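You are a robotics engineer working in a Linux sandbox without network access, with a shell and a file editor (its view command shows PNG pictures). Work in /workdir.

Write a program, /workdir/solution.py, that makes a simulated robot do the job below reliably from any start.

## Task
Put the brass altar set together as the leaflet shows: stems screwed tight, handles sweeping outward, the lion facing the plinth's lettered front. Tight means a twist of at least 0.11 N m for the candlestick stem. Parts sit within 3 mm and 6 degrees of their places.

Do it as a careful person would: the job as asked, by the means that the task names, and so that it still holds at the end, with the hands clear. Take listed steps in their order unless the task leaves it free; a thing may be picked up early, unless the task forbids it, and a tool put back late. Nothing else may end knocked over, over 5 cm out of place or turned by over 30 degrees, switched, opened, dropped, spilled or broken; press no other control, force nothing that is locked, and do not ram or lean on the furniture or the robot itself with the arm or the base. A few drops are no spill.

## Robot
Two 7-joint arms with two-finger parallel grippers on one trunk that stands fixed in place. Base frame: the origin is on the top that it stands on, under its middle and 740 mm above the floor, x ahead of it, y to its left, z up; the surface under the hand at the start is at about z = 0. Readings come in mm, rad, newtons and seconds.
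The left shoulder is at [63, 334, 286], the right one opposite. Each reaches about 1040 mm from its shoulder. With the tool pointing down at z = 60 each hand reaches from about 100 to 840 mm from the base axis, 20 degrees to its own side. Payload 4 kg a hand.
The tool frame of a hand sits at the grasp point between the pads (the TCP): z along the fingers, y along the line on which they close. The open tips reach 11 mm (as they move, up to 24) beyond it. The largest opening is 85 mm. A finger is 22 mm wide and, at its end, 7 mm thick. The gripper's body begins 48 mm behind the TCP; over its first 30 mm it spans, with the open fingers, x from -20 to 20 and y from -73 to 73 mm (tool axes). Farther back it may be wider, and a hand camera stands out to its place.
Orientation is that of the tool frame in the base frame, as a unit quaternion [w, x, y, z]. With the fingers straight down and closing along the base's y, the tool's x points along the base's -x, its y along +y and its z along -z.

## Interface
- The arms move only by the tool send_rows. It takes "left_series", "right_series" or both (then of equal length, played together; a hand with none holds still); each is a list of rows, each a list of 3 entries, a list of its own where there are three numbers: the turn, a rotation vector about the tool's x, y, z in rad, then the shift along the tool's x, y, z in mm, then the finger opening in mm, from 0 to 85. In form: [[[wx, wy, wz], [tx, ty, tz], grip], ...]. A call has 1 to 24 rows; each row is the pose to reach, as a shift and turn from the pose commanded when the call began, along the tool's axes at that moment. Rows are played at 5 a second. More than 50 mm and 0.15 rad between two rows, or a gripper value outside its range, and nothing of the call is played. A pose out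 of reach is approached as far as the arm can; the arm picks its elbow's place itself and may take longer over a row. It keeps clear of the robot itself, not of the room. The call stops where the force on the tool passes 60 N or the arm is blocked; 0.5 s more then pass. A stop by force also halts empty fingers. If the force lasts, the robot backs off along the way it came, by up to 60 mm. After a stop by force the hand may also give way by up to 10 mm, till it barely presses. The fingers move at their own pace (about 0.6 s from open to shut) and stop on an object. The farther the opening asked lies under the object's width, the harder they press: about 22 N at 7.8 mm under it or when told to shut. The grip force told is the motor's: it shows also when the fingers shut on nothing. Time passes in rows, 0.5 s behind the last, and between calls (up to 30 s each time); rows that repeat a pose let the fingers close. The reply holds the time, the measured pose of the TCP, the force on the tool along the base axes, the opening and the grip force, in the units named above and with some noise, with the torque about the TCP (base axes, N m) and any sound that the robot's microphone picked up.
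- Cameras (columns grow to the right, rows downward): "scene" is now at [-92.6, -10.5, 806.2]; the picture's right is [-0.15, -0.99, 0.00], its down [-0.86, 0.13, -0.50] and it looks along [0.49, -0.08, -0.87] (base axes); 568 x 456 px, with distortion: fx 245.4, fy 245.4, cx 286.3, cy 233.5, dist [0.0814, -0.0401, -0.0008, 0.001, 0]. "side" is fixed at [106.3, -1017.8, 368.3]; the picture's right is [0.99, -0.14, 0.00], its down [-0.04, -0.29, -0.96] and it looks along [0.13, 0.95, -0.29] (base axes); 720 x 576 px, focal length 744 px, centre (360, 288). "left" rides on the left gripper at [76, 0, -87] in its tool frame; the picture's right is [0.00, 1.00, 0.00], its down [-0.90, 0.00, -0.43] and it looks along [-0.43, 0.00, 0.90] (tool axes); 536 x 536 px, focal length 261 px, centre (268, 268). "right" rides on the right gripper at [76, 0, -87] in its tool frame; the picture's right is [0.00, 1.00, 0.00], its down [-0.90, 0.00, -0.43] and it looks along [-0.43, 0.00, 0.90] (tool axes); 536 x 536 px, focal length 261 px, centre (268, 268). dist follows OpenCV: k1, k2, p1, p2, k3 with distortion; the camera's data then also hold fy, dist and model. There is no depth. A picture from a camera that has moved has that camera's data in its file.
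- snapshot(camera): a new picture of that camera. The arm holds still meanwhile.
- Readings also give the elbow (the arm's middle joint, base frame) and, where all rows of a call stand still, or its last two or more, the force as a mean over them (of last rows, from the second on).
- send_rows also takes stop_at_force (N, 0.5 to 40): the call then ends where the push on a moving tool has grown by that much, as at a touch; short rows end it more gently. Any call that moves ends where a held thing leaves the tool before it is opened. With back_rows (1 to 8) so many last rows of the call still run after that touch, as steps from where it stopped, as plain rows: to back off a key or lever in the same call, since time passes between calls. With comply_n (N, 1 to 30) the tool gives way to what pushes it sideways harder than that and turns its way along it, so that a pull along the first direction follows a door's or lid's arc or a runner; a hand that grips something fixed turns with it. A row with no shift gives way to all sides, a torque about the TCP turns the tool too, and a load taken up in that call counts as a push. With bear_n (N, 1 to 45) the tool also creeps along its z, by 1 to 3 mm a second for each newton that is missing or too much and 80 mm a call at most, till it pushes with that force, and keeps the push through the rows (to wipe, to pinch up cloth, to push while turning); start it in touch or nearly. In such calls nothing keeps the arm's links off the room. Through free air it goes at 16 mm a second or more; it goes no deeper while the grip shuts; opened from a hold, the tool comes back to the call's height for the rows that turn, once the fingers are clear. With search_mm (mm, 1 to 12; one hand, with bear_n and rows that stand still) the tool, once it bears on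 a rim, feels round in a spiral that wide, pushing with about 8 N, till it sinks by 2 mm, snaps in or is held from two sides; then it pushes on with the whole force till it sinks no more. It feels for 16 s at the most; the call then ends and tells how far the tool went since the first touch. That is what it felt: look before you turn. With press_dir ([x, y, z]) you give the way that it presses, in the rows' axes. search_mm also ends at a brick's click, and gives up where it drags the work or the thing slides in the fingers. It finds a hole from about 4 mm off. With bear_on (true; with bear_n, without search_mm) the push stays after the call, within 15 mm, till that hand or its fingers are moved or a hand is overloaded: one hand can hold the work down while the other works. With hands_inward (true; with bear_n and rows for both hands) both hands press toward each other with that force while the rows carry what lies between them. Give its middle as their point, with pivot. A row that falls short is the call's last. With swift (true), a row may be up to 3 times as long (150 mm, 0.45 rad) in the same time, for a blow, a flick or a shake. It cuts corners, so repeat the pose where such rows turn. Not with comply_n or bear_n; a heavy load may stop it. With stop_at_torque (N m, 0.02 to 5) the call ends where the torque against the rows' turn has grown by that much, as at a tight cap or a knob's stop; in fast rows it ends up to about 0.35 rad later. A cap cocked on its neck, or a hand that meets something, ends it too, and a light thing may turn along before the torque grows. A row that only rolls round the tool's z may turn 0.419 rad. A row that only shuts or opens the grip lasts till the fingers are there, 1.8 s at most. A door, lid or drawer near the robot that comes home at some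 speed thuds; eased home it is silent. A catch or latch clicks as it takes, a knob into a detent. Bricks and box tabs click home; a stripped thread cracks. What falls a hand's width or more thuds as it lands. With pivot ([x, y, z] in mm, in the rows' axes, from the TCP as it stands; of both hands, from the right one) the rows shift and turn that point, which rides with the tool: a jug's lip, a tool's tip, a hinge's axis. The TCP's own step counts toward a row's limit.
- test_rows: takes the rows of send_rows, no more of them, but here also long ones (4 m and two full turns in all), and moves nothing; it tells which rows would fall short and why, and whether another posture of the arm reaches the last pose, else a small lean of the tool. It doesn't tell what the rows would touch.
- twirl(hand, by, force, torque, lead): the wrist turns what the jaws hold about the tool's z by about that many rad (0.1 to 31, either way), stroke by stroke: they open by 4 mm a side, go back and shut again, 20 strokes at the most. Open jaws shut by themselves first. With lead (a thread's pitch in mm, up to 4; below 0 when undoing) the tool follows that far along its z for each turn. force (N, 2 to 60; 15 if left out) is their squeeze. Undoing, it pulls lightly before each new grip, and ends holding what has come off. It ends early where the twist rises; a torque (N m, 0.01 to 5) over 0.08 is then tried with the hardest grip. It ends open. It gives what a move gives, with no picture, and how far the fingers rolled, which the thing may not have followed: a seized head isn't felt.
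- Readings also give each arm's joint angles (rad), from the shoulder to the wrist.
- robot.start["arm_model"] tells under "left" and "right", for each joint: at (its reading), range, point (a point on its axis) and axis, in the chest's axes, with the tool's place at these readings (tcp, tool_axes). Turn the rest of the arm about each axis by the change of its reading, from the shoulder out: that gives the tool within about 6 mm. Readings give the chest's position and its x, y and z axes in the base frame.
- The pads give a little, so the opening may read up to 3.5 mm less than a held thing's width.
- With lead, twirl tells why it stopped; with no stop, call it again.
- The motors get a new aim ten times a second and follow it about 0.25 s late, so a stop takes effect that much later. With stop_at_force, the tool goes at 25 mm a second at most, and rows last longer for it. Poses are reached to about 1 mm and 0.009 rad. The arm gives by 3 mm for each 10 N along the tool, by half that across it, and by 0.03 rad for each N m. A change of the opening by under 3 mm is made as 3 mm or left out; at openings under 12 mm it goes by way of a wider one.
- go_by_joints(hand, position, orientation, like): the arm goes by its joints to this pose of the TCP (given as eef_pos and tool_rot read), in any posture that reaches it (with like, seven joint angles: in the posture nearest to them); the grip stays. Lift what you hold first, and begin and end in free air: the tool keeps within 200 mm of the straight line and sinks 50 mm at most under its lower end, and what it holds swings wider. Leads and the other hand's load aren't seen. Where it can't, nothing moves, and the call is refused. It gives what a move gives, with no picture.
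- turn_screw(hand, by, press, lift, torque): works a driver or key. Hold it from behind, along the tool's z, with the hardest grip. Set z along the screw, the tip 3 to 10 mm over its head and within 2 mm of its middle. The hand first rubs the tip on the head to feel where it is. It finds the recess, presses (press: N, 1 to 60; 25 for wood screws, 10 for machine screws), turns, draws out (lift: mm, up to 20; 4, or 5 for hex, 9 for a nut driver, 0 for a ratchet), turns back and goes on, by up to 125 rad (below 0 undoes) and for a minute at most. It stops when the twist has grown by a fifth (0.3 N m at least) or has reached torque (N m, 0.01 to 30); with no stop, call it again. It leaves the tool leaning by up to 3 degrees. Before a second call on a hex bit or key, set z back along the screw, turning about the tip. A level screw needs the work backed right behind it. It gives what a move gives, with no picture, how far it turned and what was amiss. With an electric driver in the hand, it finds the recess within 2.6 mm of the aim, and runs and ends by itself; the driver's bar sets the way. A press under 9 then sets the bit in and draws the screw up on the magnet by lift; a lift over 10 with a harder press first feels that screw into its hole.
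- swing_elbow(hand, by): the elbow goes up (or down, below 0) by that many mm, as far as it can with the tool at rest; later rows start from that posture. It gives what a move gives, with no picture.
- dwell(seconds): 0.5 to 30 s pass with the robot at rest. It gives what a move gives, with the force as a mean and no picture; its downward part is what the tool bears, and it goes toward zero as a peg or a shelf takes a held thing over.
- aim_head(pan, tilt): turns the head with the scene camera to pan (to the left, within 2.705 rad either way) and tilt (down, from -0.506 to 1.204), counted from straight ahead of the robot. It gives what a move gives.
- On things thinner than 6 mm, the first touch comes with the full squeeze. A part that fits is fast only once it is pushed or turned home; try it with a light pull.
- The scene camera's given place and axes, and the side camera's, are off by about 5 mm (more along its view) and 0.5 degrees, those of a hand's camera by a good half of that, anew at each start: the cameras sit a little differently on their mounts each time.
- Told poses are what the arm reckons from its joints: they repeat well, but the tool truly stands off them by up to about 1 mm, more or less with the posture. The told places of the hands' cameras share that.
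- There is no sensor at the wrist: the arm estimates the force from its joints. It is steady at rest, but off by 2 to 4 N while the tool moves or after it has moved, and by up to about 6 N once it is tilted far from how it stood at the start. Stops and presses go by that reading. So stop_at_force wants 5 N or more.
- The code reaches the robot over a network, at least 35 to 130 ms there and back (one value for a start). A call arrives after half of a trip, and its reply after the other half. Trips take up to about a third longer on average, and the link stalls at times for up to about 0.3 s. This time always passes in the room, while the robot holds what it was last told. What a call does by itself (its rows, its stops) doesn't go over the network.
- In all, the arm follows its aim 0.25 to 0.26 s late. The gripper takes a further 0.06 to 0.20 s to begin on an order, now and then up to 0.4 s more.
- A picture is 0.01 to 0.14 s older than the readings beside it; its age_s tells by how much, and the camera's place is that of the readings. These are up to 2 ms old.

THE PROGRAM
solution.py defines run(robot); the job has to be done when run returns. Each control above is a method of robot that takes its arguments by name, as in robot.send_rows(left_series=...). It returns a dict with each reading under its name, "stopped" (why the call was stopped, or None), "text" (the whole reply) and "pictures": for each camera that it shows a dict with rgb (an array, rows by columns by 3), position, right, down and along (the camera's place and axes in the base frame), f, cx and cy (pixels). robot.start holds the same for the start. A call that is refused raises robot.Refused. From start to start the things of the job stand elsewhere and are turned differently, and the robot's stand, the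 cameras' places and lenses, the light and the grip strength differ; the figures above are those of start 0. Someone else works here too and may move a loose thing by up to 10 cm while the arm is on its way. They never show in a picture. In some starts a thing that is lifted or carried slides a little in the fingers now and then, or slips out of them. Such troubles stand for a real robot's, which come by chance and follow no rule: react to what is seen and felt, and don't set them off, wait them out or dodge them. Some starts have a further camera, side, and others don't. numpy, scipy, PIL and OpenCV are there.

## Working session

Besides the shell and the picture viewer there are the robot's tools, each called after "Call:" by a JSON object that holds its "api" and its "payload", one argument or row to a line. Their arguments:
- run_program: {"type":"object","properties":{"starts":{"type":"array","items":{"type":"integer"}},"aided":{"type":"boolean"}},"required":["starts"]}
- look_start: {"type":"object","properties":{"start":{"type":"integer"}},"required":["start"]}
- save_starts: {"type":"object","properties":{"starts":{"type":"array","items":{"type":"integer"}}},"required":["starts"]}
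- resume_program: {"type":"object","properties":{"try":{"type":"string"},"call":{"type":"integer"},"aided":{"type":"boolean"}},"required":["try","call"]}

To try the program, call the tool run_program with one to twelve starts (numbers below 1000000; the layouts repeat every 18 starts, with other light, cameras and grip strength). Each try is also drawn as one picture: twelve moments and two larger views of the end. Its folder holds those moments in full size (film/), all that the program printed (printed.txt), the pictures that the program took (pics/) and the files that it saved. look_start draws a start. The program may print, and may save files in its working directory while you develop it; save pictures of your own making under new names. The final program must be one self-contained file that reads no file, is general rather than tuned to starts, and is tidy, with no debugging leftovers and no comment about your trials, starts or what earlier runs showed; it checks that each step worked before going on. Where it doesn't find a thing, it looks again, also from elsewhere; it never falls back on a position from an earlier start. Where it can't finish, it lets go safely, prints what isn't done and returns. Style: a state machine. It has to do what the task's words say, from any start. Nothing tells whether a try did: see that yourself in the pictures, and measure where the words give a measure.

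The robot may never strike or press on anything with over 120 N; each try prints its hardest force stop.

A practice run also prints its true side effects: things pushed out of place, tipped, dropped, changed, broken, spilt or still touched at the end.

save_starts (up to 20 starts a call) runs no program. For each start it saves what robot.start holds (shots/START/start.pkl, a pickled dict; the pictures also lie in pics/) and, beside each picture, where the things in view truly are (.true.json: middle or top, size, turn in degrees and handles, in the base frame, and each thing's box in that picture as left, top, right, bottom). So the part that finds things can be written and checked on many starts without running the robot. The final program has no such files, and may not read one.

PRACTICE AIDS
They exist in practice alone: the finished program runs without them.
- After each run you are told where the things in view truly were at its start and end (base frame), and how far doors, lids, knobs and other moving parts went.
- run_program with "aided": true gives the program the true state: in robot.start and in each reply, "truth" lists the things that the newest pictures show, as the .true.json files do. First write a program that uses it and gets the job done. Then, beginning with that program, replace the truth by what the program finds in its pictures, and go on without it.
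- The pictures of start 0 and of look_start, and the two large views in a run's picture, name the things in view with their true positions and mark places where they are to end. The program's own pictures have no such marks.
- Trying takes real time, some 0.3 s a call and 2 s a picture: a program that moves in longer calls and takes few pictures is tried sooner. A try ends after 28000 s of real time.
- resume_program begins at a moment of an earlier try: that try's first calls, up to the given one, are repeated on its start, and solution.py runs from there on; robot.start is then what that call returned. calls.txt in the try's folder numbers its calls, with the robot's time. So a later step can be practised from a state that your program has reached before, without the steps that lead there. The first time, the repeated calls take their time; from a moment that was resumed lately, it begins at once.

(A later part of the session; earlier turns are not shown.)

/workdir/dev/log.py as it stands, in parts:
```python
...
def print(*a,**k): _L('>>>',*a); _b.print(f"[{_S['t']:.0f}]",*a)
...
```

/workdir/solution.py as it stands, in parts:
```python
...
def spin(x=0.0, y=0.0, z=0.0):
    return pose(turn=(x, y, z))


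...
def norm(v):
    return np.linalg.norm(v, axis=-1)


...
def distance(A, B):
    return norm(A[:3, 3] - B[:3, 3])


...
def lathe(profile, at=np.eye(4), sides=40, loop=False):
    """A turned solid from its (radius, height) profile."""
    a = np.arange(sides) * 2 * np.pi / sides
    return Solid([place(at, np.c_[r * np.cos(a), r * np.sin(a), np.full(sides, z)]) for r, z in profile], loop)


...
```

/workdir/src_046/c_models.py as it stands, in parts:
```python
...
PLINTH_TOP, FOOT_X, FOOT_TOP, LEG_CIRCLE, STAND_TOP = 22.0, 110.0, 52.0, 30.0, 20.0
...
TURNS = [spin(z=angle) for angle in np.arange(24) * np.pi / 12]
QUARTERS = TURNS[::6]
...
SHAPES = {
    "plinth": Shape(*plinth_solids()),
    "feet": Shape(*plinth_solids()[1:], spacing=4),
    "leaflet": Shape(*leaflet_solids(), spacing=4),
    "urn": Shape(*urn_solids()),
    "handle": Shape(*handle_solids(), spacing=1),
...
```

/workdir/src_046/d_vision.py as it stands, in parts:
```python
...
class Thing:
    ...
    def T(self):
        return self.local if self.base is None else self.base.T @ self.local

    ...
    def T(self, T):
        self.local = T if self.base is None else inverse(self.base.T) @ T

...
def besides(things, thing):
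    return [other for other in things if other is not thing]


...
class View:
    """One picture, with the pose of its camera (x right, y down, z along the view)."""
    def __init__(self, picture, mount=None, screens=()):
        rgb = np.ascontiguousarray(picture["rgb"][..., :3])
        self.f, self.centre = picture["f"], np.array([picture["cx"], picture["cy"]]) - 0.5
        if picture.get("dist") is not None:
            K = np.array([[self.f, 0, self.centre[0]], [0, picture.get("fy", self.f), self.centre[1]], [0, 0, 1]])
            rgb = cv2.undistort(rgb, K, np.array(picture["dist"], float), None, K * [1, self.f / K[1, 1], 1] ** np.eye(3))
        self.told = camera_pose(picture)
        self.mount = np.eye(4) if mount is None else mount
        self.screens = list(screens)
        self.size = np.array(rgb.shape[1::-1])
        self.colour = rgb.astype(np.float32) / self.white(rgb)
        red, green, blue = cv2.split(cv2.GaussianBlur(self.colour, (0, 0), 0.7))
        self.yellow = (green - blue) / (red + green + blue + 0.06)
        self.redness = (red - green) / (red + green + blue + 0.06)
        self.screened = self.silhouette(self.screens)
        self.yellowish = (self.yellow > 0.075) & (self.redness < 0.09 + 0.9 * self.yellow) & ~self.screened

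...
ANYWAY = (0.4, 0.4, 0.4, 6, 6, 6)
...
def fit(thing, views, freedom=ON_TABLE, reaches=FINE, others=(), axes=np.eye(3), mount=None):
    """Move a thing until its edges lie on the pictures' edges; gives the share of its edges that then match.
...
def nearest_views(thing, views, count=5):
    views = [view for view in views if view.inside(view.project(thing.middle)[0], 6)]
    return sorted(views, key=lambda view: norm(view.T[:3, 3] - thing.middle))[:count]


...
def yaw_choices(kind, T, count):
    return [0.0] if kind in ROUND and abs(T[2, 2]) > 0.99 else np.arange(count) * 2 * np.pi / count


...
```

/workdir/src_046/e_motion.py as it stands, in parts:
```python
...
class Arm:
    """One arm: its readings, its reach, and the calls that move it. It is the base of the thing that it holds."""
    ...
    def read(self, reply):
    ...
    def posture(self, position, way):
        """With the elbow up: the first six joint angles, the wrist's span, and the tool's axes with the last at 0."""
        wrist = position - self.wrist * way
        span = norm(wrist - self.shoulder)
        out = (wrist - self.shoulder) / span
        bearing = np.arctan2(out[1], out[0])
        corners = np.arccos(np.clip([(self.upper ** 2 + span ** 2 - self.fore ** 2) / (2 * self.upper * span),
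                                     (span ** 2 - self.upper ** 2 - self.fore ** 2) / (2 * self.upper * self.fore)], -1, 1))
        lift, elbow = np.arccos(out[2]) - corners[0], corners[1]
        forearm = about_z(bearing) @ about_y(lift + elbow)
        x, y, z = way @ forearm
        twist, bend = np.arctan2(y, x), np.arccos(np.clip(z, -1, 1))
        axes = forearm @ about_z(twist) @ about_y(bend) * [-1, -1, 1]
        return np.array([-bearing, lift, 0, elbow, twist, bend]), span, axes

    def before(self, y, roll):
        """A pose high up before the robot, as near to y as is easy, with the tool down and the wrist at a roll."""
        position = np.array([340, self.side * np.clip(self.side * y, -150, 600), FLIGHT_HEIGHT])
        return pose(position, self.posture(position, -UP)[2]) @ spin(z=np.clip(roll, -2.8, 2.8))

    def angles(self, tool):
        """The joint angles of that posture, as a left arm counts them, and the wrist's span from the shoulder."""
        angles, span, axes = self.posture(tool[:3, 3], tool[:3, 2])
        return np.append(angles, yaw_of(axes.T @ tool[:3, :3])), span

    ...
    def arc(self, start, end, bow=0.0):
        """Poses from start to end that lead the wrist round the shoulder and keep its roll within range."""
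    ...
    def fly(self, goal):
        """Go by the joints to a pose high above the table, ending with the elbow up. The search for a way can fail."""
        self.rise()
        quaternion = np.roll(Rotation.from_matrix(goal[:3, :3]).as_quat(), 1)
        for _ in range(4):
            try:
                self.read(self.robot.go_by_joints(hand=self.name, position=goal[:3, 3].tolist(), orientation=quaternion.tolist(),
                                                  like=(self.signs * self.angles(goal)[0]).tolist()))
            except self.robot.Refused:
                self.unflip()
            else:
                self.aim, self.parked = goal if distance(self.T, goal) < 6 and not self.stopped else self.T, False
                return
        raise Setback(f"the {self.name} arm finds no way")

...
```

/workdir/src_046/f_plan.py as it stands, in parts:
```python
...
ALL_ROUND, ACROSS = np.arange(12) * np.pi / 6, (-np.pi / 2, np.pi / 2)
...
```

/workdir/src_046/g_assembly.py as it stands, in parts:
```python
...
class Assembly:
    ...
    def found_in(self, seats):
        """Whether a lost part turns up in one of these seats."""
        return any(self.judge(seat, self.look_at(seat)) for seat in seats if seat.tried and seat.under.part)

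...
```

```bash
cd /workdir && cat src/d_vision.py | tail -n +331; cat src/b_mesh.py src/c_models.py | head -200
```

```text
FLOORS = {"plinth": PLINTH_TOP, "stand": STAND_TOP}
ANYHOW = {kind: LAID_OUT.get(kind, [])[:1] + poses for kind, poses in FALLEN.items()}


def yaw_choices(kind, T, count):
    return [0.0] if kind in ROUND and abs(T[2, 2]) > 0.99 else np.arange(count) * 2 * np.pi / count


def floors(spot, known):
    """The heights that something near a spot may rest at."""
    return [0, *(FLOORS[thing.kind] for thing in known if thing.kind in FLOORS
                 and (np.abs(place(inverse(thing.T), spot)[:2]) < thing.shape.high[:2] + 20).all())]


def guesses(view, poses, known):
    """Things whose silhouettes are like the brass patches that the known things don't account for.

    poses gives, for each kind that is sought, the ways in which it may rest.
    """
    explained = grown(view.silhouette(brass_parts(known)), 2)
    mask = cv2.morphologyEx(view.brass(known).astype(np.uint8), cv2.MORPH_CLOSE, np.ones((3, 3), np.uint8)) & ~explained
    _, labels, boxes, centres = cv2.connectedComponentsWithStats(mask.astype(np.uint8))
    blind = view.screened | explained
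    found = []
    for label, (area, centre) in enumerate(zip(boxes[1:, 4], centres[1:]), 1):
        spot = view.ground(centre, 20)
        scale = view.f / max(view.project(spot)[1], 1)
        if not (150 < area / scale ** 2 < 16000 and area > 25 and on_table(spot) and norm(spot - view.T[:3, 3]) < 650):
            continue
        corner = np.maximum(centre - 110 * scale, 0).astype(int)
        end = np.minimum(centre + 110 * scale, view.size).astype(int)
        window = np.s_[corner[1]:end[1], corner[0]:end[0]]
        patch, seen = labels[window] == label, ~blind[window]

        def likeness(kind, T):
            height = place(T, SHAPES[kind].middle)[2]
            thing = Thing(kind, pose(view.ground(centre, height) * [1, 1, 0]) @ T)
            drawn = view.silhouette([thing], corner, end - corner)
            moments = cv2.moments((drawn & seen).astype(np.uint8))
            if not moments["m00"]:
                return 0.0, thing
            middle = np.array([moments["m10"], moments["m01"]]) / moments["m00"] + corner
            thing.T = pose(view.ground(centre, height) - view.ground(middle, height)) @ thing.T
            drawn = np.roll(drawn, np.round(centre - middle).astype(int), (1, 0)) & seen
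            return np.count_nonzero(drawn & patch) / np.count_nonzero(drawn | patch), thing

        ranked = []
        for kind, floor in itertools.product(poses, floors(spot, known)):
            for rest in poses[kind] if 0.25 < area / scale ** 2 / SHAPES[kind].radius ** 2 < 4.5 else ():
                tries = sorted(((*likeness(kind, pose((0, 0, floor), (0, 0, yaw)) @ rest), yaw)
                                for yaw in yaw_choices(kind, rest, 24)), key=lambda entry: -entry[0])
                ranked += tries[:1] + [entry for entry in tries if abs(wrap(entry[2] - tries[0][2])) > 1.5][:1]
        ranked.sort(key=lambda entry: -entry[0])
        found += [thing for value, thing, _ in ranked[:4] if value > max(0.5, ranked[0][0] - 0.15)]
    return found


def alike(a, b, reach):
    """Whether two things are the same kind in nearly the same pose."""
    between = inverse(a.T) @ b.T
    angle = lean_of(between) if a.kind in ROUND else norm(turn_of(between))
    return a.kind == b.kind and norm(a.middle - b.middle) < reach and angle < 0.2


def overlap(a, b):
    """Whether either thing's middle lies within the other's box."""
    return any((np.abs(place(inverse(q.T), p.middle) - q.shape.middle) < (q.shape.high - q.shape.low) / 2 + 3).all()
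               or norm((p.middle - q.middle)[:2]) < 15 for p, q in ((a, b), (b, a)))


def lookalikes(thing):
    """The poses of a thing that are easily taken for its own, beginning with that."""
    centre = pose(thing.middle)
    turns = [spin(z=yaw) for yaw in yaw_choices(thing.kind, thing.T, 8 if thing.kind == "lid" and thing.T[2, 2] > 0.9 else 2)]
    if thing.kind in ("pan", "socket") and len(turns) == 1:
        turns.append(spin(y=np.pi))
    return [centre @ turn @ inverse(centre) @ thing.T for turn in turns]


def settle(thing, views, others, lead=0.0):
    """Give a thing the lookalike pose that the pictures bear out best, if by a lead; it may also lie aslant."""
    tries = [Thing(thing.kind, T) for T in lookalikes(thing)]
    scores = [evidence(guess, views, besides(others, thing)) for guess in tries]
    best = np.argmax(scores) if max(scores) > scores[0] + lead else 0
    thing.T = propped(scores[best], tries[best], views, besides(others, thing))[1].T


def detect(views, wanted, known, poses, least=0.4):
    """The wanted kinds of things (each as often as it is listed) that the pictures show besides the known ones."""
    tried, rated = [], []
    for view in views if wanted else ():
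        for thing in guesses(view, {kind: poses[kind] for kind in poses if kind in wanted}, known):
            if not any(alike(thing, other, 5) for other in tried):
                tried += [Thing(thing.kind, thing.T), thing]
                score = evidence(thing, views, known)
                rated.append(propped(score, thing, views, known) if poses is ANYHOW and score < 0.7 else (score, thing))
    found, wanted = [], list(wanted)
    for score, thing in sorted(rated, key=lambda entry: -entry[0]):
        if score > least and thing.kind in wanted and not any(overlap(thing, other) for other in found):
            found.append(thing)
            wanted.remove(thing.kind)
    for thing in found:
        settle(thing, views, [*known, *found])
    return found


def facing(T, views, marks, shade):
    """Of a pose and its half turn, the one whose marks show more of a shade (an image, given a view)."""
    def amount(T):
        values = [0.0]
        for view in views:
            pixels = view.project(place(T, marks))[0]
            x, y = pixels[view.inside(pixels)].round().astype(int).T
            values += list(shade(view)[y, x][~view.screened[y, x]])
        return np.mean(values)

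    return max(T, T @ spin(z=np.pi), key=amount)


def detect_plinth(views, before, riders):
    """The plinth's pose, from its dark red top. Its three brass rings tell its front, unless it is known from before."""
    tried, rated = [], []
    for view in views:
        red = (view.redness > 0.08) & (view.yellow < 0.05) & (view.colour[..., 0] < 0.9) & ~view.screened
        red = cv2.morphologyEx(red.astype(np.uint8), cv2.MORPH_OPEN, np.ones((2, 2), np.uint8))
        red = cv2.morphologyEx(red, cv2.MORPH_CLOSE, np.ones((9, 9), np.uint8))
        for outline in cv2.findContours(red, cv2.RETR_EXTERNAL, cv2.CHAIN_APPROX_SIMPLE)[0]:
            points = view.ground(outline[:, 0], 0.7 * PLINTH_TOP)[:, :2].astype(np.float32)
            centre, sides, degrees = cv2.minAreaRect(points)
            if not (on_table(centre) and 270 < max(sides) < 345 and 85 < min(sides) < 150):
                continue
            start = pose((*centre, 0), (0, 0, np.radians(degrees) + np.pi / 2 * (sides[1] > sides[0])))
            if before and start[:3, 0] @ before.T[:3, 0] < 0:
                start = start @ spin(z=np.pi)
            plinth = Thing("plinth", start)
            if not any(alike(plinth, other, 8) for other in tried):
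                parts = [Thing(part.kind, start @ inverse(before.T) @ part.T, plinth) for part in riders]
                rated.append((fit(plinth, views, reaches=COARSE, others=parts), plinth.T))
                tried += [Thing("plinth", start), plinth]
    share, T = max(rated, key=lambda entry: entry[0], default=(0, None))
    if share < 0.3:
        return None
    return T if before else facing(T, views, RING_MARKS, lambda view: view.yellow)


def empty_slots(T, things):
    """The poses of the slots in a stand at T that hold none of the things."""
    return [T @ slot for slot in RACK_SLOTS if all(distance(T @ slot, thing.T) > 10 for thing in things)]


def detect_handles(stand, views, others, flips):
    """More handles that stand in the stand's slots. The best one settles by which of the flips the stand is turned."""
    def rate(slot, freedom, reaches):
        handles = [Thing("handle", slot @ turn) for turn in QUARTERS]
        return max(((fit(handle, nearest_views(handle, views), freedom, reaches, others), handle) for handle in handles),
                   key=lambda entry: entry[0])

    rated = []
    for flip in flips:
        for slot in empty_slots(stand.T @ spin(z=flip), others):
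            share, handle = rate(slot, IN_PLACE, FINE)
            share, handle = (share, handle) if share > 0.55 else rate(lifted(slot, 3), COCKED, COARSE)
            if share > 0.55 and distance(handle.T, slot) < 7 and contrast(handle, views, others) > 0.5:
                rated.append((share, flip, handle))
    rated.sort(key=lambda entry: -entry[0])
    if rated:
        stand.T = stand.T @ spin(z=rated[0][1])
    return [Thing("handle", handle.T, stand if lean_of(handle.T) < 0.05 else None)
            for _, flip, handle in rated if flip == rated[0][1]]


def detect_seated(seat, views, others):
    """The part that the pictures show in a seat, at home, askew or (the lid) turned; None if they show none."""
    def attempt(T, freedom, reaches, handicap):
        guess = Thing(seat.kind, T)
        share = fit(guess, views, freedom, reaches, others)
        return share - handicap, share, guess

    lid = seat.kind == "lid"
    attempts = [attempt(seat.T, TURNED if lid else IN_PLACE, FINE + FINE, 0)]
    attempts += [attempt(lifted(seat.T, height * seat.depth), ASKEW, MEDIUM, 0.1) for height in (0, 0.5, 1)]
    attempts += [attempt(seat.T @ turn, TURNED, FINE + FINE, 0.03) for turn in TURNS[1:] if lid]
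    _, share, part = max(attempts, key=lambda entry: entry[0])
    return part if share > 0.42 and share * contrast(part, views, others) > 0.3 else None


def detect_astray(seat, views, others):
    """The part that the pictures show cocked in a seat, or beside or across it; None if they show none."""
    def ranked(guesses, reaches):
        return sorted(((fit(guess, views, ANYWAY, reaches, others), guess) for guess in guesses), key=lambda entry: -entry[0])

    def tilts(*angles):
        return [about_z(bearing) @ [angle, 0, 0] for bearing in np.arange(8) * np.pi / 4 for angle in angles]

    middle = place(seat.T, SHAPES[seat.kind].middle)
    spots = [middle, *(middle + about_z(bearing) @ [13, 0, 0] for bearing in np.arange(12) * np.pi / 6)]
    poses = [pose(spot, tilt) @ pose(-middle) @ seat.T
             for spot in spots for tilt in ((0, 0, 0), (np.pi, 0, 0), *tilts(0.8, 1.6, 2.4))]
    poses += [seat.T @ pose(turn=tilt) @ shift(z=share * seat.depth)
              for tilt in tilts(0.15, 0.3, 0.45, 0.6, 0.75) for share in (0.3, 0.7)]
    likely = ranked((Thing(seat.kind, T) for T in poses), (3, 3))[:24]
    share, part = ranked((guess for _, guess in likely), (3, 3, 3, *FINE))[0]
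    return part if share > 0.55 and contrast(part, views, others) > 0.5 else None


def held_flat(part):
    """Whether the pads hold a handle by its faces. It is then square to them, but shows the camera only its edge."""
    return part.kind == "handle" and abs(part.local[1, 1]) > 0.9


def detect_load(part, contact, view, others):
    """Fit a held part to its hand's picture; the pads may have squared it, or it may have slid down or swung in them.

    The farther it is to have moved, the plainer that must show. Tells how well the picture bears it out.
    """
    def attempt(T, freedom, reaches):
        guess = Thing(part.kind, T)
        score = fit(guess, [view], np.multiply(freedom, (0.1, 1, 0.1, 1, 1, 1) if flat else 1), reaches, others, axes)
        score *= min(1.0, 0.3 + contrast(guess, [view], others))
        moved = norm(place(guess.T, corners) - place(start, corners)).max()
        return score - (T is not start) * min(0.22, 0.06 + 0.012 * moved), score, guess.T

    def best(attempts, count=1):
        return sorted(attempts, key=lambda entry: -entry[0])[:count]

    def turned(T, turn):
        return pivot @ pose(turn=turn) @ inverse(pivot) @ T

    flat, axes, corners = held_flat(part), part.base.T[:3, :3], [part.shape.low, part.shape.high]
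    pivot, face = pose(place(part.T, contact), axes), part.local[:3, 1]
    start = turned(part.T, flat * swing(face, np.round(face) * [0, 1, 0]))
    squared = [turned(start, (x, 0, z)) for x, z in itertools.product((-0.09, 0, 0.09), repeat=2) if not flat]
    slid = [lifted(start, -drop) for drop in range(2, 42, 2)]
    swung = [turned(start, (0, angle, 0)) for angle in np.arange(-1.2, 1.21, 0.06)]
    attempts = [attempt(start, IN_FINGERS, FINE)]
    for poses in (squared, slid, swung):
        if best(attempts)[0][1] < (0.62 if flat else 0.72):
            likely = best((attempt(T, IN_FINGERS, (3,)) for T in poses), 4)
            attempts += [attempt(T, SHAKEN, MEDIUM) for *_, T in likely]
    _, score, part.T = best(attempts)[0]
    return score


def detect_leaflets(view):
    """The leaflets that stand along the far side of the work, from their outlines in the head's picture."""
    grey = cv2.GaussianBlur(np.log(view.colour + 0.1), (0, 0), 0.9)
    slopes = np.stack([cv2.Sobel(grey, cv2.CV_32F, *order) / 8 for order in ((1, 0), (0, 1))], -1)
    bearings = np.arange(12) * np.pi / 12
    strength = norm(np.moveaxis(slopes @ [np.cos(bearings), np.sin(bearings)], 2, -1))
    strength = np.maximum(strength - np.roll(strength, 6, -1), 0)
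    strength = strength / (strength + 0.02)
    spots = np.stack(np.meshgrid(np.arange(440, 680, 5), np.arange(-900, 900, 5), [0]), -1).reshape(-1, 3)
    best, yaws = np.zeros(len(spots)), np.zeros(len(spots))
    for yaw in np.add.outer([-np.pi / 2, np.pi / 2], np.arange(-0.27, 0.28, 0.03)).ravel():
        corners = view.project(spots[:, None] + place(spin(z=yaw), LEAFLET_BOARD))[0].astype(np.float32)
        sides = np.roll(corners, -1, 1) - corners
        across = np.round(np.arctan2(sides[..., 0], -sides[..., 1]) * 12 / np.pi).astype(int) % 12
        pixels = np.round(corners + np.linspace(0.03, 0.97, 14)[:, None, None, None] * sides).astype(int)
        x, y = np.moveaxis(np.clip(pixels, 0, view.size - 1), -1, 0)
        score = np.sqrt((strength[y, x, across] * view.inside(pixels)).mean(0)).mean(1) ** 2
        best, yaws = np.maximum(score, best), np.where(score > best, yaw, yaws)
    leaflets = []
    for _ in range(3):
        i = best.argmax()
        if best[i] > 0.42:
            leaflets.append(Thing("leaflet", pose(spots[i], (0, 0, yaws[i]))))
        best[np.abs(spots[:, 1] - spots[i, 1]) < 400] = 0
    return leaflets


def on_table(point):
    return 0 < point[0] < 620 and abs(point[1]) < 800

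# ---------------------------------------------------------------- meshes

class Solid:
    """A closed surface through a series of rings; capped at both ends unless the series is a loop."""

    def __init__(self, rings, loop=False):
        self.rings = np.asarray(rings, float)
        count, n = self.rings.shape[:2]
        index = np.arange(count * n).reshape(count, n)
        below, above = (index, np.roll(index, -1, 0)) if loop else (index[:-1], index[1:])
        faces = [np.stack([below, np.roll(below, -1, 1), np.roll(above, -1, 1)], -1),
                 np.stack([below, np.roll(above, -1, 1), above], -1)]
        if not loop:
            faces += [np.stack([np.roll(index[0], -1), index[0], np.full(n, count * n)], -1),
                      np.stack([index[-1], np.roll(index[-1], -1), np.full(n, count * n + 1)], -1)]
        self.points = np.vstack([self.rings.reshape(-1, 3), self.rings[[0, -1]].mean(1)])
        self.faces = np.vstack([f.reshape(-1, 3) for f in faces])
        if np.linalg.det(self.points[self.faces]).sum() < 0:
            self.faces = self.faces[:, ::-1]


def lathe(profile, at=np.eye(4), sides=40, loop=False):
    """A turned solid from its (radius, height) profile."""
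    a = np.arange(sides) * 2 * np.pi / sides
    return Solid([place(at, np.c_[r * np.cos(a), r * np.sin(a), np.full(sides, z)]) for r, z in profile], loop)


def block(sections, at=np.eye(4)):
    """A solid of rectangular sections, each (half length, half width, height)."""
    return Solid([place(at, [(-x, -y, z), (x, -y, z), (x, y, z), (-x, y, z)]) for x, y, z in sections])


def egg(centre, radii, pitch=0.0, sides=14):
    a = np.linspace(0.2, np.pi - 0.2, sides // 2 + 1)
    return lathe(np.c_[np.sin(a), -np.cos(a)], pose(centre, (pitch, 0, 0)) @ np.diag([*radii, 1]), sides)


class Shape:
    """Solids joined into one rigid thing, with points along all edges and over the surface."""

    def __init__(self, *solids, spacing=1.5):
        self.solids = solids
        starts = np.cumsum([0] + [len(s.points) for s in solids])
        self.points = np.vstack([s.points for s in solids])
        self.faces = np.vstack([s.faces + start for s, start in zip(solids, starts)])
        self.corners = self.points[self.faces]
        areas = np.cross(self.corners[:, 1] - self.corners[:, 0], self.corners[:, 2] - self.corners[:, 0])
        self.normals = unit(areas)
        self.low, self.high = self.points.min(0), self.points.max(0)
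        self.middle = (self.low + self.high) / 2
        self.radius = norm(self.points - self.middle).max()
        self.slabs = [s.rings[i:i + 2].reshape(-1, 3) for s in solids for i in range(len(s.rings) - 1)]

        ends = np.sort(np.stack([self.faces, np.roll(self.faces, -1, 1)], -1).reshape(-1, 2), 1)
        order = np.lexsort(ends.T)
        ends, sides = ends[order[::2]], (order // 3).reshape(-1, 2)
        bend = (self.normals[sides[:, 0]] * self.normals[sides[:, 1]]).sum(1)
        ends, sides, bend = ends[bend < 0.99999], sides[bend < 0.99999], bend[bend < 0.99999]
        span = self.points[ends[:, 1]] - self.points[ends[:, 0]]
        counts = np.ceil(norm(span) / spacing).astype(int)
        edge = np.repeat(np.arange(len(ends)), counts)
        along = np.concatenate([(np.arange(c) + 0.5) / c for c in counts])
        self.edge_points = self.points[ends[edge, 0]] + span[edge] * along[:, None]
        self.edge_ways, self.edge_sides, self.edge_sharp = unit(span)[edge], sides[edge], bend[edge] < 0.7

        random = np.random.default_rng(0)
        weights = norm(areas)
        picks = random.choice(len(weights), int(weights.sum() / spacing ** 2 / 4) + 1, p=weights / weights.sum())
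        skin = np.einsum("ij,ijk->ik", random.dirichlet((1, 1, 1), len(picks)), self.corners[picks])
        cloud = np.vstack([self.points, self.edge_points, skin])
        self.cloud = cloud[np.unique(np.round(cloud / (2.5 * spacing)), axis=0, return_index=True)[1]]


# ---------------------------------------------------------------- the hand

TOOL_DOWN = spin(y=np.pi)
CAMERA = pose((76.3, 0, -86.8), np.array([[0, 1, 0], [-0.90283, 0, -0.43], [-0.43, 0, 0.90283]]).T)


def tip_reach(opening):
    """How far the finger tips stand beyond the TCP."""
    return np.sqrt(57.15 ** 2 - (opening / 2 - 6.2) ** 2) - 33.15


def hand_boxes(opening):
    """Boxes (pose, half sizes) in the tool frame that cover the hand; the first two are the pads."""
    def box(x0, x1, y0, y1, z0, z1):
        return shift((x0 + x1) / 2, (y0 + y1) / 2, (z0 + z1) / 2), np.abs([x1 - x0, y1 - y0, z1 - z0]) / 2

    def link(y0, z0, y1, z1, width, thickness):
        return (pose((0, (y0 + y1) / 2, (z0 + z1) / 2), (np.arctan2(y0 - y1, z1 - z0), 0, 0)),
                np.array([width, thickness, np.hypot(y1 - y0, z1 - z0) + thickness]) / 2)

    half, tip = opening / 2, tip_reach(opening)
    fingers = [(box(-11, 11, s * half, s * (half + 7), tip - 37.5, tip),
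                box(-7.5, 7.5, s * (half + 7), s * (half + 13), tip - 38, tip - 6),
                link(s * (half + 7), tip - 42, s * (half + 26), tip - 51, 29, 13),
                link(s * (half + 26), tip - 51, s * (61 + opening / 14), -65 - opening / 4, 29, 13),
                link(s * (half + 7), tip - 43, s * 12.7, -78, 37, 13)) for s in (-1, 1)]
    return [*itertools.chain(*zip(*fingers)),
            box(-16, 16, -43, 43, -100, -48), box(-38, 38, -38, 38, -190, -98), box(-46, 46, -46, 46, -355, -190),
            box(-58, -33, -16, 16, -123, -82), box(60, 98, -15, 15, -117, -82), box(30, 62, -6, 6, -128, -102),
            box(35, 82, -47, 47, -178, -128)]


def hand_screens(tool, opening, margin=1.2):
    """The fingers and the palm as things that hide what lies behind them; a little larger, but not between the pads."""
    solids = [block([(x + margin, y + margin, -z - margin), (x + margin, y + margin, z + margin)], T)
              for T, (x, y, z) in hand_boxes(opening + 2.5 * margin)[:11]]
    return [Thing("hand", tool, shape=Shape(*solids, spacing=50))]


# ---------------------------------------------------------------- the parts (front is -y, z is up when assembled)

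PLINTH_TOP, FOOT_X, FOOT_TOP, LEG_CIRCLE, STAND_TOP = 22.0, 110.0, 52.0, 30.0, 20.0
PIN_LENGTH, LUG_X, LUG_TOP, URN_TOP, PLUG_LENGTH, STEM_SHOULDER, PAN_FLOOR = 8.0, 49.0, 78.0, 102.0, 6.0, 77.0, 3.0
TENON_LENGTH, STUD_LENGTH, PEG_LENGTH = 11.0, 9.0, 13.0
LEGS = [spin(z=a) @ shift(LEG_CIRCLE) for a in np.radians([-90, 30, 150])]


def foot_solid(at):
    return lathe([(32, 22), (32, 26.7), (25, 38), (12, 48), (12, FOOT_TOP), (2.9, FOOT_TOP), (2.9, 59.5), (1.8, 61)], at)


def plinth_solids():
    rings = [lathe([(7.6, 21), (7.6, 22.5), (3.7, 22.5), (3.7, 22.05)], leg, 20) for leg in LEGS]
    return [block([(150, 55, 0), (150, 55, PLINTH_TOP)]), foot_solid(shift(-FOOT_X)), foot_solid(shift(FOOT_X)), *rings]


def urn_solids():
    body = lathe([(14, 32), (30.3, 37.6), (38.2, 47.9), (41.7, 55.5), (41.7, 68), (37.6, 73), (24, 82), (24, 98.1),
                  (26, 99), (26, URN_TOP), (19.9, URN_TOP), (19.9, 66), (14, 56), (6, 51)])
    leg = [(2.2, 0), (3.2, 1.2), (3.2, PIN_LENGTH), (7, PIN_LENGTH), (7, 12.7), (4.7, 17), (6.3, 29.8), (9.4, 40), (6.4, 46)]
    lug = [(9.8, 8.3, 62.3), (9.8, 8.3, LUG_TOP), (4.5, 4.5, LUG_TOP), (4.5, 4.5, 66)]
    return [body, *(lathe(leg, at, 16) for at in LEGS), block(lug, shift(-LUG_X)), block(lug, shift(LUG_X))]


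def handle_solids(at=np.eye(4)):
    """The handle sweeps toward +x; its origin is where the tenon leaves it."""
    def chamfered(a, b, c, d):
        inner, outer = np.array([a, 0, b]), np.array([c, 0, d])
        inward, face, edge = 0.9 * unit(outer - inner), np.array([0, 6, 0]), np.array([0, 5.3, 0])
        return place(at, [inner + inward - face, outer - inward - face, outer - edge, outer + edge,
                          outer - inward + face, inner + inward + face, inner + edge, inner - edge])

    sections = [(8.7, 0, -7.6, 0), (3.9, 20.3, -9.8, 22.4), (6.4, 33.9, -6.4, 41.1), (12.5, 42.8, 0.8, 53.9),
                (23.5, 46.8, 14.9, 60.7)]
    blade = Solid([chamfered(*section) for section in sections])
    return [blade, block([(2.9, 2.9, -TENON_LENGTH), (4, 4, -9), (4, 4, 1)], at)]


def lid_solids():
    dome = lathe([(18.5, 0), (19.5, PLUG_LENGTH), (26.5, PLUG_LENGTH), (26.5, 9.2), (23.5, 14.8), (18.3, 19.4), (8.1, 23.5)])
    lion = [egg((0, 3.4, 30.4), (8.7, 10.1, 8.4)), egg((0, -1.2, 40.6), (6.7, 6.3, 9.9)),
            egg((0, -1.7, 52.1), (9.3, 6.8, 8.4)), egg((0, -6, 52.5), (7.8, 7.1, 6.6)),
            egg((0, -12.5, 50.1), (4.1, 3.1, 3.8)), egg((0, 13.5, 40.2), (3.7, 3.8, 8.7), -0.29)]
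    for side in (-1, 1):
        lion += [egg((6 * side, -4.5, 60.2), (2.1, 1.2, 3.2), sides=8),
                 lathe([(2.6, 0), (2.6, 19.3)], pose((4.9 * side, -9.4, 22.4), (-0.177, 0, 0)), 8)]
    vents = [egg((19.85 * np.cos(a), 19.85 * np.sin(a), 17.2), (2.3, 2.3, 1.2), sides=8) for a in np.arange(8) * np.pi / 4]
    return [dome, *lion, *vents]


def leaflet_solids():
    """A board that leans back on two fins."""
    fins = [Solid([[(x + dx, *corner) for corner in ((-92, 0), (52, 0), (22, 210))] for dx in (-1, 1)]) for x in (-120, 120)]
    return [Solid([LEAFLET_BOARD, LEAFLET_BOARD + (0, 3, 0)]), *fins]


LEAFLET_BOARD = np.array([(-210, -96, 0), (210, -96, 0), (210, 50, 265), (-210, 50, 265)], float)
RING_MARKS = np.vstack([place(leg, [(5.6 * np.cos(a), 5.6 * np.sin(a), PLINTH_TOP) for a in range(6)]) for leg in LEGS])
RACK_SLOTS = [shift(-40, 0, STAND_TOP), shift(25, 0, STAND_TOP)]
SLOT_MARKS = np.array([slot[:3, 3] for slot in RACK_SLOTS])
TURNS = [spin(z=angle) for angle in np.arange(24) * np.pi / 12]
QUARTERS = TURNS[::6]
STAND = block([(60, 22.5, 0), (60, 22.5, STAND_TOP)])
SHAPES = {
    "plinth": Shape(*plinth_solids()),
    "feet": Shape(*plinth_solids()[1:], spacing=4),
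    "leaflet": Shape(*leaflet_solids(), spacing=4),
    "urn": Shape(*urn_solids()),
    "handle": Shape(*handle_solids(), spacing=1),
    "stand": Shape(STAND),
    "rack": Shape(STAND, *handle_solids(RACK_SLOTS[0]), *handle_solids(RACK_SLOTS[1])),
    "lid": Shape(*lid_solids()),
    "stem": Shape(lathe([(3.1, 10), (3.1, 0), (14, 0), (14, 11.1), (8, 15.2), (7.2, 21.3), (13.5, 30.4), (13.5, 44.3),
                         (7, 54.5), (6, 66.4), (10.9, 72.6), (10.9, STEM_SHOULDER), (3.9, STEM_SHOULDER), (3.9, 87.5),
                         (2.4, 90)]), spacing=1),
    "pan": Shape(lathe([(4.35, 0), (10, 0), (27, 4.4), (27, 12.6), (24.5, 12.6), (24.5, 4.8), (4.35, PAN_FLOOR)],
                       loop=True)),
    "socket": Shape(lathe([(4.3, 10), (4.3, 0), (10.3, 0), (10.3, 3.3), (9.5, 6.7), (11.3, 13.3), (11.3, 27.2), (13.4, 30.6),
                           (13.4, 31), (11.8, 31), (9.4, 15)]), spacing=1),
}
ROUND = ("stem", "pan", "socket")
```

```bash
cd /workdir && awk 'length>120 {print FILENAME":"FNR": "length": "$0}' src/*.py; python3 -m pyflakes --version 2>/dev/null; python3 - <<'EOF'
import ast,re,glob
src="".join(open(f).read() for f in sorted(glob.glob('/workdir/src/*.py')))
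t=ast.parse(src)
names=set()
for n in ast.walk(t):
    if isinstance(n,(ast.FunctionDef,ast.ClassDef)): names.add(n.name)
    if isinstance(n,ast.Name) and isinstance(n.ctx,ast.Store): names.add(n.id)
    if isinstance(n,ast.Attribute) and isinstance(n.ctx,ast.Store): names.add(n.attr)
for n in sorted(names):
    if len(re.findall(r'\b'+n+r'\b',src))<2: print('unused',n)
EOF
```

```text
src/c_models.py:50: 121:     return lathe([(32, 22), (32, 26.7), (25, 38), (12, 48), (12, FOOT_TOP), (2.9, FOOT_TOP), (2.9, 59.5), (1.8, 61)], at)
src/c_models.py:61: 125:     leg = [(2.2, 0), (3.2, 1.2), (3.2, PIN_LENGTH), (7, PIN_LENGTH), (7, 12.7), (4.7, 17), (6.3, 29.8), (9.4, 40), (6.4, 46)]
src/c_models.py:81: 125:     dome = lathe([(18.5, 0), (19.5, PLUG_LENGTH), (26.5, PLUG_LENGTH), (26.5, 9.2), (23.5, 14.8), (18.3, 19.4), (8.1, 23.5)])
src/c_models.py:88: 123:     vents = [egg((19.85 * np.cos(a), 19.85 * np.sin(a), 17.2), (2.3, 2.3, 1.2), sides=8) for a in np.arange(8) * np.pi / 4]
src/c_models.py:94: 125:     fins = [Solid([[(x + dx, *corner) for corner in ((-92, 0), (52, 0), (22, 210))] for dx in (-1, 1)]) for x in (-120, 120)]
src/c_models.py:119: 125:     "socket": Shape(lathe([(4.3, 10), (4.3, 0), (10.3, 0), (10.3, 3.3), (9.5, 6.7), (11.3, 13.3), (11.3, 27.2), (13.4, 30.6),
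src/d_vision.py:63: 122:             rgb = cv2.undistort(rgb, K, np.array(picture["dist"], float), None, K * [1, self.f / K[1, 1], 1] ** np.eye(3))
src/d_vision.py:250: 123:             shown = [(view, member, view.edges(member, besides(everything, member))) for view in views for member in group]
src/d_vision.py:317: 125:     return [resting(kind, spin(y=tilt) @ spin(z=-bearing)) for tilt in np.radians(tilts) for bearing in np.radians(bearings)]
src/d_vision.py:404: 126:     turns = [spin(z=yaw) for yaw in yaw_choices(thing.kind, thing.T, 8 if thing.kind == "lid" and thing.T[2, 2] > 0.9 else 2)]
src/d_vision.py:451: 121:     """The plinth's pose, from its dark red top. Its three brass rings tell its front, unless it is known from before."""
src/d_vision.py:485: 121:         return max(((fit(handle, nearest_views(handle, views), freedom, reaches, others), handle) for handle in handles),
src/d_vision.py:520: 126:         return sorted(((fit(guess, views, ANYWAY, reaches, others), guess) for guess in guesses), key=lambda entry: -entry[0])
src/e_motion.py:162: 124:                                      (span ** 2 - self.upper ** 2 - self.fore ** 2) / (2 * self.upper * self.fore)], -1, 1))
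src/e_motion.py:207: 123:         count = int(max(distance(start, end) / 35, abs(b[3] - a[3]) / 0.2, abs(b[1] - a[1]) / 0.12, norm(tilt) / 0.12)) + 1
src/e_motion.py:223: 129:                 self.read(self.robot.go_by_joints(hand=self.name, position=goal[:3, 3].tolist(), orientation=quaternion.tolist(),
src/e_motion.py:233: 124:         """If the wrist is bent the wrong way, swing the tool up past the forearm's line, and round that line down again."""
src/f_plan.py:31: 122: # The tilts (degrees) at which a part is set down for a better grasp, best first; from the middling ones it rights itself.
src/f_plan.py:32: 121: STAGES = {"urn": (0, 70, 90, 114), "handle": (), "lid": (0, 25), "stem": (0,), "pan": (0, 50, 65, 78), "socket": (0, 86)}
src/f_plan.py:78: 121:     """A pose of the tool in a part's frame, the point of the part between the pads, its width there, and the opening."""
src/f_plan.py:93: 124:     """The grasps of a part in which only the pads touch it, cheapest first: from deep ones to those with a pad's corner."""
src/f_plan.py:256: 126:              for bearing, lean, roll in itertools.product(ALL_ROUND, (0, 0.45, 0.9), QUARTERS) if lean or roll is QUARTERS[0]]
src/f_plan.py:279: 121:     for x, y, turn in itertools.product(range(180, 421, 30), range(-450, 451, 30), TURNS[:1] if upright else TURNS[::2]):
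src/g_assembly.py:218: 125:         if self.found_in(seat for seat in self.open_seats if seat.under.part and norm((seat.T[:3, 3] - self.spot)[:2]) < 45):
src/g_assembly.py:525: 124:                 for other in [other for other in self.seats if other.part and seat.part in (other.part, *other.part.bases)]:
```

```bash
cd /workdir && cat dev/ed.py && python3 - <<'EOF'
exec(open('dev/ed.py').read())
c='src/c_models.py'; d='src/d_vision.py'; e='src/e_motion.py'; f='src/f_plan.py'; g='src/g_assembly.py'
import inspect
def S(fn,a,b):
    s=open(fn).read(); assert s.count(a)==1,(fn,a,s.count(a)); open(fn,'w').write(s.replace(a,b))
S(c,"""    return lathe([(32, 22), (32, 26.7), (25, 38), (12, 48), (12, FOOT_TOP), (2.9, FOOT_TOP), (2.9, 59.5), (1.8, 61)], at)""",
"""    profile = [(32, 22), (32, 26.7), (25, 38), (12, 48), (12, FOOT_TOP), (2.9, FOOT_TOP), (2.9, 59.5), (1.8, 61)]
    return lathe(profile, at)""")
S(c,"""(4.7, 17), (6.3, 29.8), (9.4, 40), (6.4, 46)]""","""(4.7, 17), (6.3, 29.8),
           (9.4, 40), (6.4, 46)]""")
S(c,"""(23.5, 14.8), (18.3, 19.4), (8.1, 23.5)])""","""(23.5, 14.8), (18.3, 19.4),
                  (8.1, 23.5)])""")
S(c,"""(2.3, 2.3, 1.2), sides=8) for a in np.arange(8) * np.pi / 4]""","""(2.3, 2.3, 1.2), sides=8)
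             for a in np.arange(8) * np.pi / 4]""")
S(c,"""for dx in (-1, 1)]) for x in (-120, 120)]""","""for dx in (-1, 1)])
            for x in (-120, 120)]""")
S(c,"""(11.3, 27.2), (13.4, 30.6),
                           (13.4, 31),""","""(11.3, 27.2),
                           (13.4, 30.6), (13.4, 31),""")
S(d,"""            K = np.array([[self.f, 0, self.centre[0]], [0, picture.get("fy", self.f), self.centre[1]], [0, 0, 1]])
            rgb = cv2.undistort(rgb, K, np.array(picture["dist"], float), None, K * [1, self.f / K[1, 1], 1] ** np.eye(3))""",
"""            lens, square = (np.array([[self.f, 0, self.centre[0]], [0, fy, self.centre[1]], [0, 0, 1]])
                            for fy in (picture.get("fy", self.f), self.f))
            rgb = cv2.undistort(rgb, lens, np.array(picture["dist"], float), None, square)""")
S(d,"""besides(everything, member))) for view in views for member in group]""","""besides(everything, member)))
                     for view in views for member in group]""")
S(d,"""spin(z=-bearing)) for tilt in np.radians(tilts) for bearing in np.radians(bearings)]""","""spin(z=-bearing))
            for tilt in np.radians(tilts) for bearing in np.radians(bearings)]""")
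S(d,"""    turns = [spin(z=yaw) for yaw in yaw_choices(thing.kind, thing.T, 8 if thing.kind == "lid" and thing.T[2, 2] > 0.9 else 2)]""",
"""    count = 8 if thing.kind == "lid" and thing.T[2, 2] > 0.9 else 2
    turns = [spin(z=yaw) for yaw in yaw_choices(thing.kind, thing.T, count)]""")
S(d,"Its three brass rings tell its front, unless it is known from before.","Its three brass rings tell its front, unless that is known already.")
S(d,"""        return max(((fit(handle, nearest_views(handle, views), freedom, reaches, others), handle) for handle in handles),
                   key=lambda entry: entry[0])""","""        shares = [fit(handle, nearest_views(handle, views), freedom, reaches, others) for handle in handles]
        return max(zip(shares, handles), key=lambda entry: entry[0])""")
S(d,"""        return sorted(((fit(guess, views, ANYWAY, reaches, others), guess) for guess in guesses), key=lambda entry: -entry[0])""",
"""        rated = [(fit(guess, views, ANYWAY, reaches, others), guess) for guess in guesses]
        return sorted(rated, key=lambda entry: -entry[0])""")
S(e,"""        corners = np.arccos(np.clip([(self.upper ** 2 + span ** 2 - self.fore ** 2) / (2 * self.upper * span),
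                                     (span ** 2 - self.upper ** 2 - self.fore ** 2) / (2 * self.upper * self.fore)], -1, 1))
""","""        cosines = [(self.upper ** 2 + span ** 2 - self.fore ** 2) / (2 * self.upper * span),
                   (span ** 2 - self.upper ** 2 - self.fore ** 2) / (2 * self.upper * self.fore)]
        corners = np.arccos(np.clip(cosines, -1, 1))
""")
S(e,"""        count = int(max(distance(start, end) / 35, abs(b[3] - a[3]) / 0.2, abs(b[1] - a[1]) / 0.12, norm(tilt) / 0.12)) + 1
""","""        _, turn, _, twist = np.abs(b - a)
        count = int(max(distance(start, end) / 35, twist / 0.2, turn / 0.12, norm(tilt) / 0.12)) + 1
""")
S(e,"""        quaternion = np.roll(Rotation.from_matrix(goal[:3, :3]).as_quat(), 1)
        for _ in range(4):
            try:
                self.read(self.robot.go_by_joints(hand=self.name, position=goal[:3, 3].tolist(), orientation=quaternion.tolist(),
                                                  like=(self.signs * self.angles(goal)[0]).tolist()))
""","""        quaternion = np.roll(Rotation.from_matrix(goal[:3, :3]).as_quat(), 1).tolist()
        position, like = goal[:3, 3].tolist(), (self.signs * self.angles(goal)[0]).tolist()
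        for _ in range(4):
            try:
                self.read(self.robot.go_by_joints(hand=self.name, position=position, orientation=quaternion, like=like))
""")
S(e,"If the wrist is bent the wrong way, swing the tool up past the forearm's line, and round that line down again.",
"If the wrist is bent the wrong way, swing the tool up past the forearm's line and round it down again.")
S(f,"# The tilts (degrees) at which a part is set down for a better grasp, best first; from the middling ones it rights itself.",
"# The tilts (degrees) at which a part is set down for a better grasp, best first; from middling ones it rights itself.")
S(f,""""pan": (0, 50, 65, 78), "socket": (0, 86)}""",""""pan": (0, 50, 65, 78),
          "socket": (0, 86)}""")
S(f,"A pose of the tool in a part's frame, the point of the part between the pads, its width there, and the opening.",
"A pose of the tool in a part's frame, the part's point between the pads, its width there, and the opening.")
S(f,"The grasps of a part in which only the pads touch it, cheapest first: from deep ones to those with a pad's corner.",
"The grasps of a part in which only the pads touch it, cheapest first: from deep ones to a pad's corner.")
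S(f,"""             for bearing, lean, roll in itertools.product(ALL_ROUND, (0, 0.45, 0.9), QUARTERS) if lean or roll is QUARTERS[0]]""",
"""             for bearing, lean, roll in itertools.product(ALL_ROUND, (0, 0.45, 0.9), QUARTERS)
             if lean or roll is QUARTERS[0]]""")
S(f,"""    for x, y, turn in itertools.product(range(180, 421, 30), range(-450, 451, 30), TURNS[:1] if upright else TURNS[::2]):""",
"""    turns = TURNS[:1] if upright else TURNS[::2]
    for x, y, turn in itertools.product(range(180, 421, 30), range(-450, 451, 30), turns):""")
S(g,"""        if self.found_in(seat for seat in self.open_seats if seat.under.part and norm((seat.T[:3, 3] - self.spot)[:2]) < 45):
""","""        near = (seat for seat in self.open_seats if seat.under.part and norm((seat.T[:3, 3] - self.spot)[:2]) < 45)
        if self.found_in(near):
""")
S(g,"""                for other in [other for other in self.seats if other.part and seat.part in (other.part, *other.part.bases)]:
                    other.part = None
""","""                riders = [other for other in self.seats if other.part and seat.part in other.part.bases]
                for other in (seat, *riders):
                    other.part = None
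""")
EOF
awk 'length>120 {print FILENAME":"FNR": "length}' src/*.py; bash dev/build.sh; grep -n "truth\|WATCHDOG\|open(\|pickle\|import " solution.py; cat > /tmp/t.py <<'EOF'
import importlib.util,pickle,numpy as np,glob
def load(p,n):
    s=importlib.util.spec_from_file_location(n,p);m=importlib.util.module_from_spec(s);s.loader.exec_module(m);return m
open('/tmp/old.py','w').write("".join(open(f).read() for f in sorted(glob.glob('/workdir/src_046/*.py'))))
new,old=load('/workdir/solution.py','new'),load('/tmp/old.py','old')
st=pickle.load(open(sorted(glob.glob('/workdir/shots/*/start.pkl'))[0],'rb'))
p=st['pictures']['scene']
print(np.abs(new.View(p).colour-old.View(p).colour).max())
for k in new.SHAPES: assert np.allclose(new.SHAPES[k].points,old.SHAPES[k].points)
class R: start=st
a,b=new.Arm(R,'left'),old.Arm(R,'left')
A,B=a.before(100,0.3),a.before(500,-2)
print(np.allclose(a.arc(A,B),b.arc(A,B)))
EOF
python3 /tmp/t.py
```

```text
import os; os.chdir('/workdir')
def sub(f,a,b,n=1):
    s=open(f).read(); assert s.count(a)>=1,(f,a); open(f,'w').write(s.replace(a,b,n))
def cut(f,a,b,new):
    s=open(f).read(); i=s.index(a); j=s.index(b,i) if b else len(s); open(f,'w').write(s[:i]+new+s[j:])
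2114 solution.py
8:import collections
9:import contextlib
10:import functools
11:import itertools
13:import cv2
14:import numpy as np
15:from scipy.spatial import cKDTree
16:from scipy.spatial.transform import Rotation
0.0
True
```

```bash
cd /workdir && cp -r src src_047 && cp solution.py /workdir/src_047/solution_047.txt && md5sum solution.py
```

```text
a95c81e0ccedc47b7cefaebafb84fce3  solution.py
```

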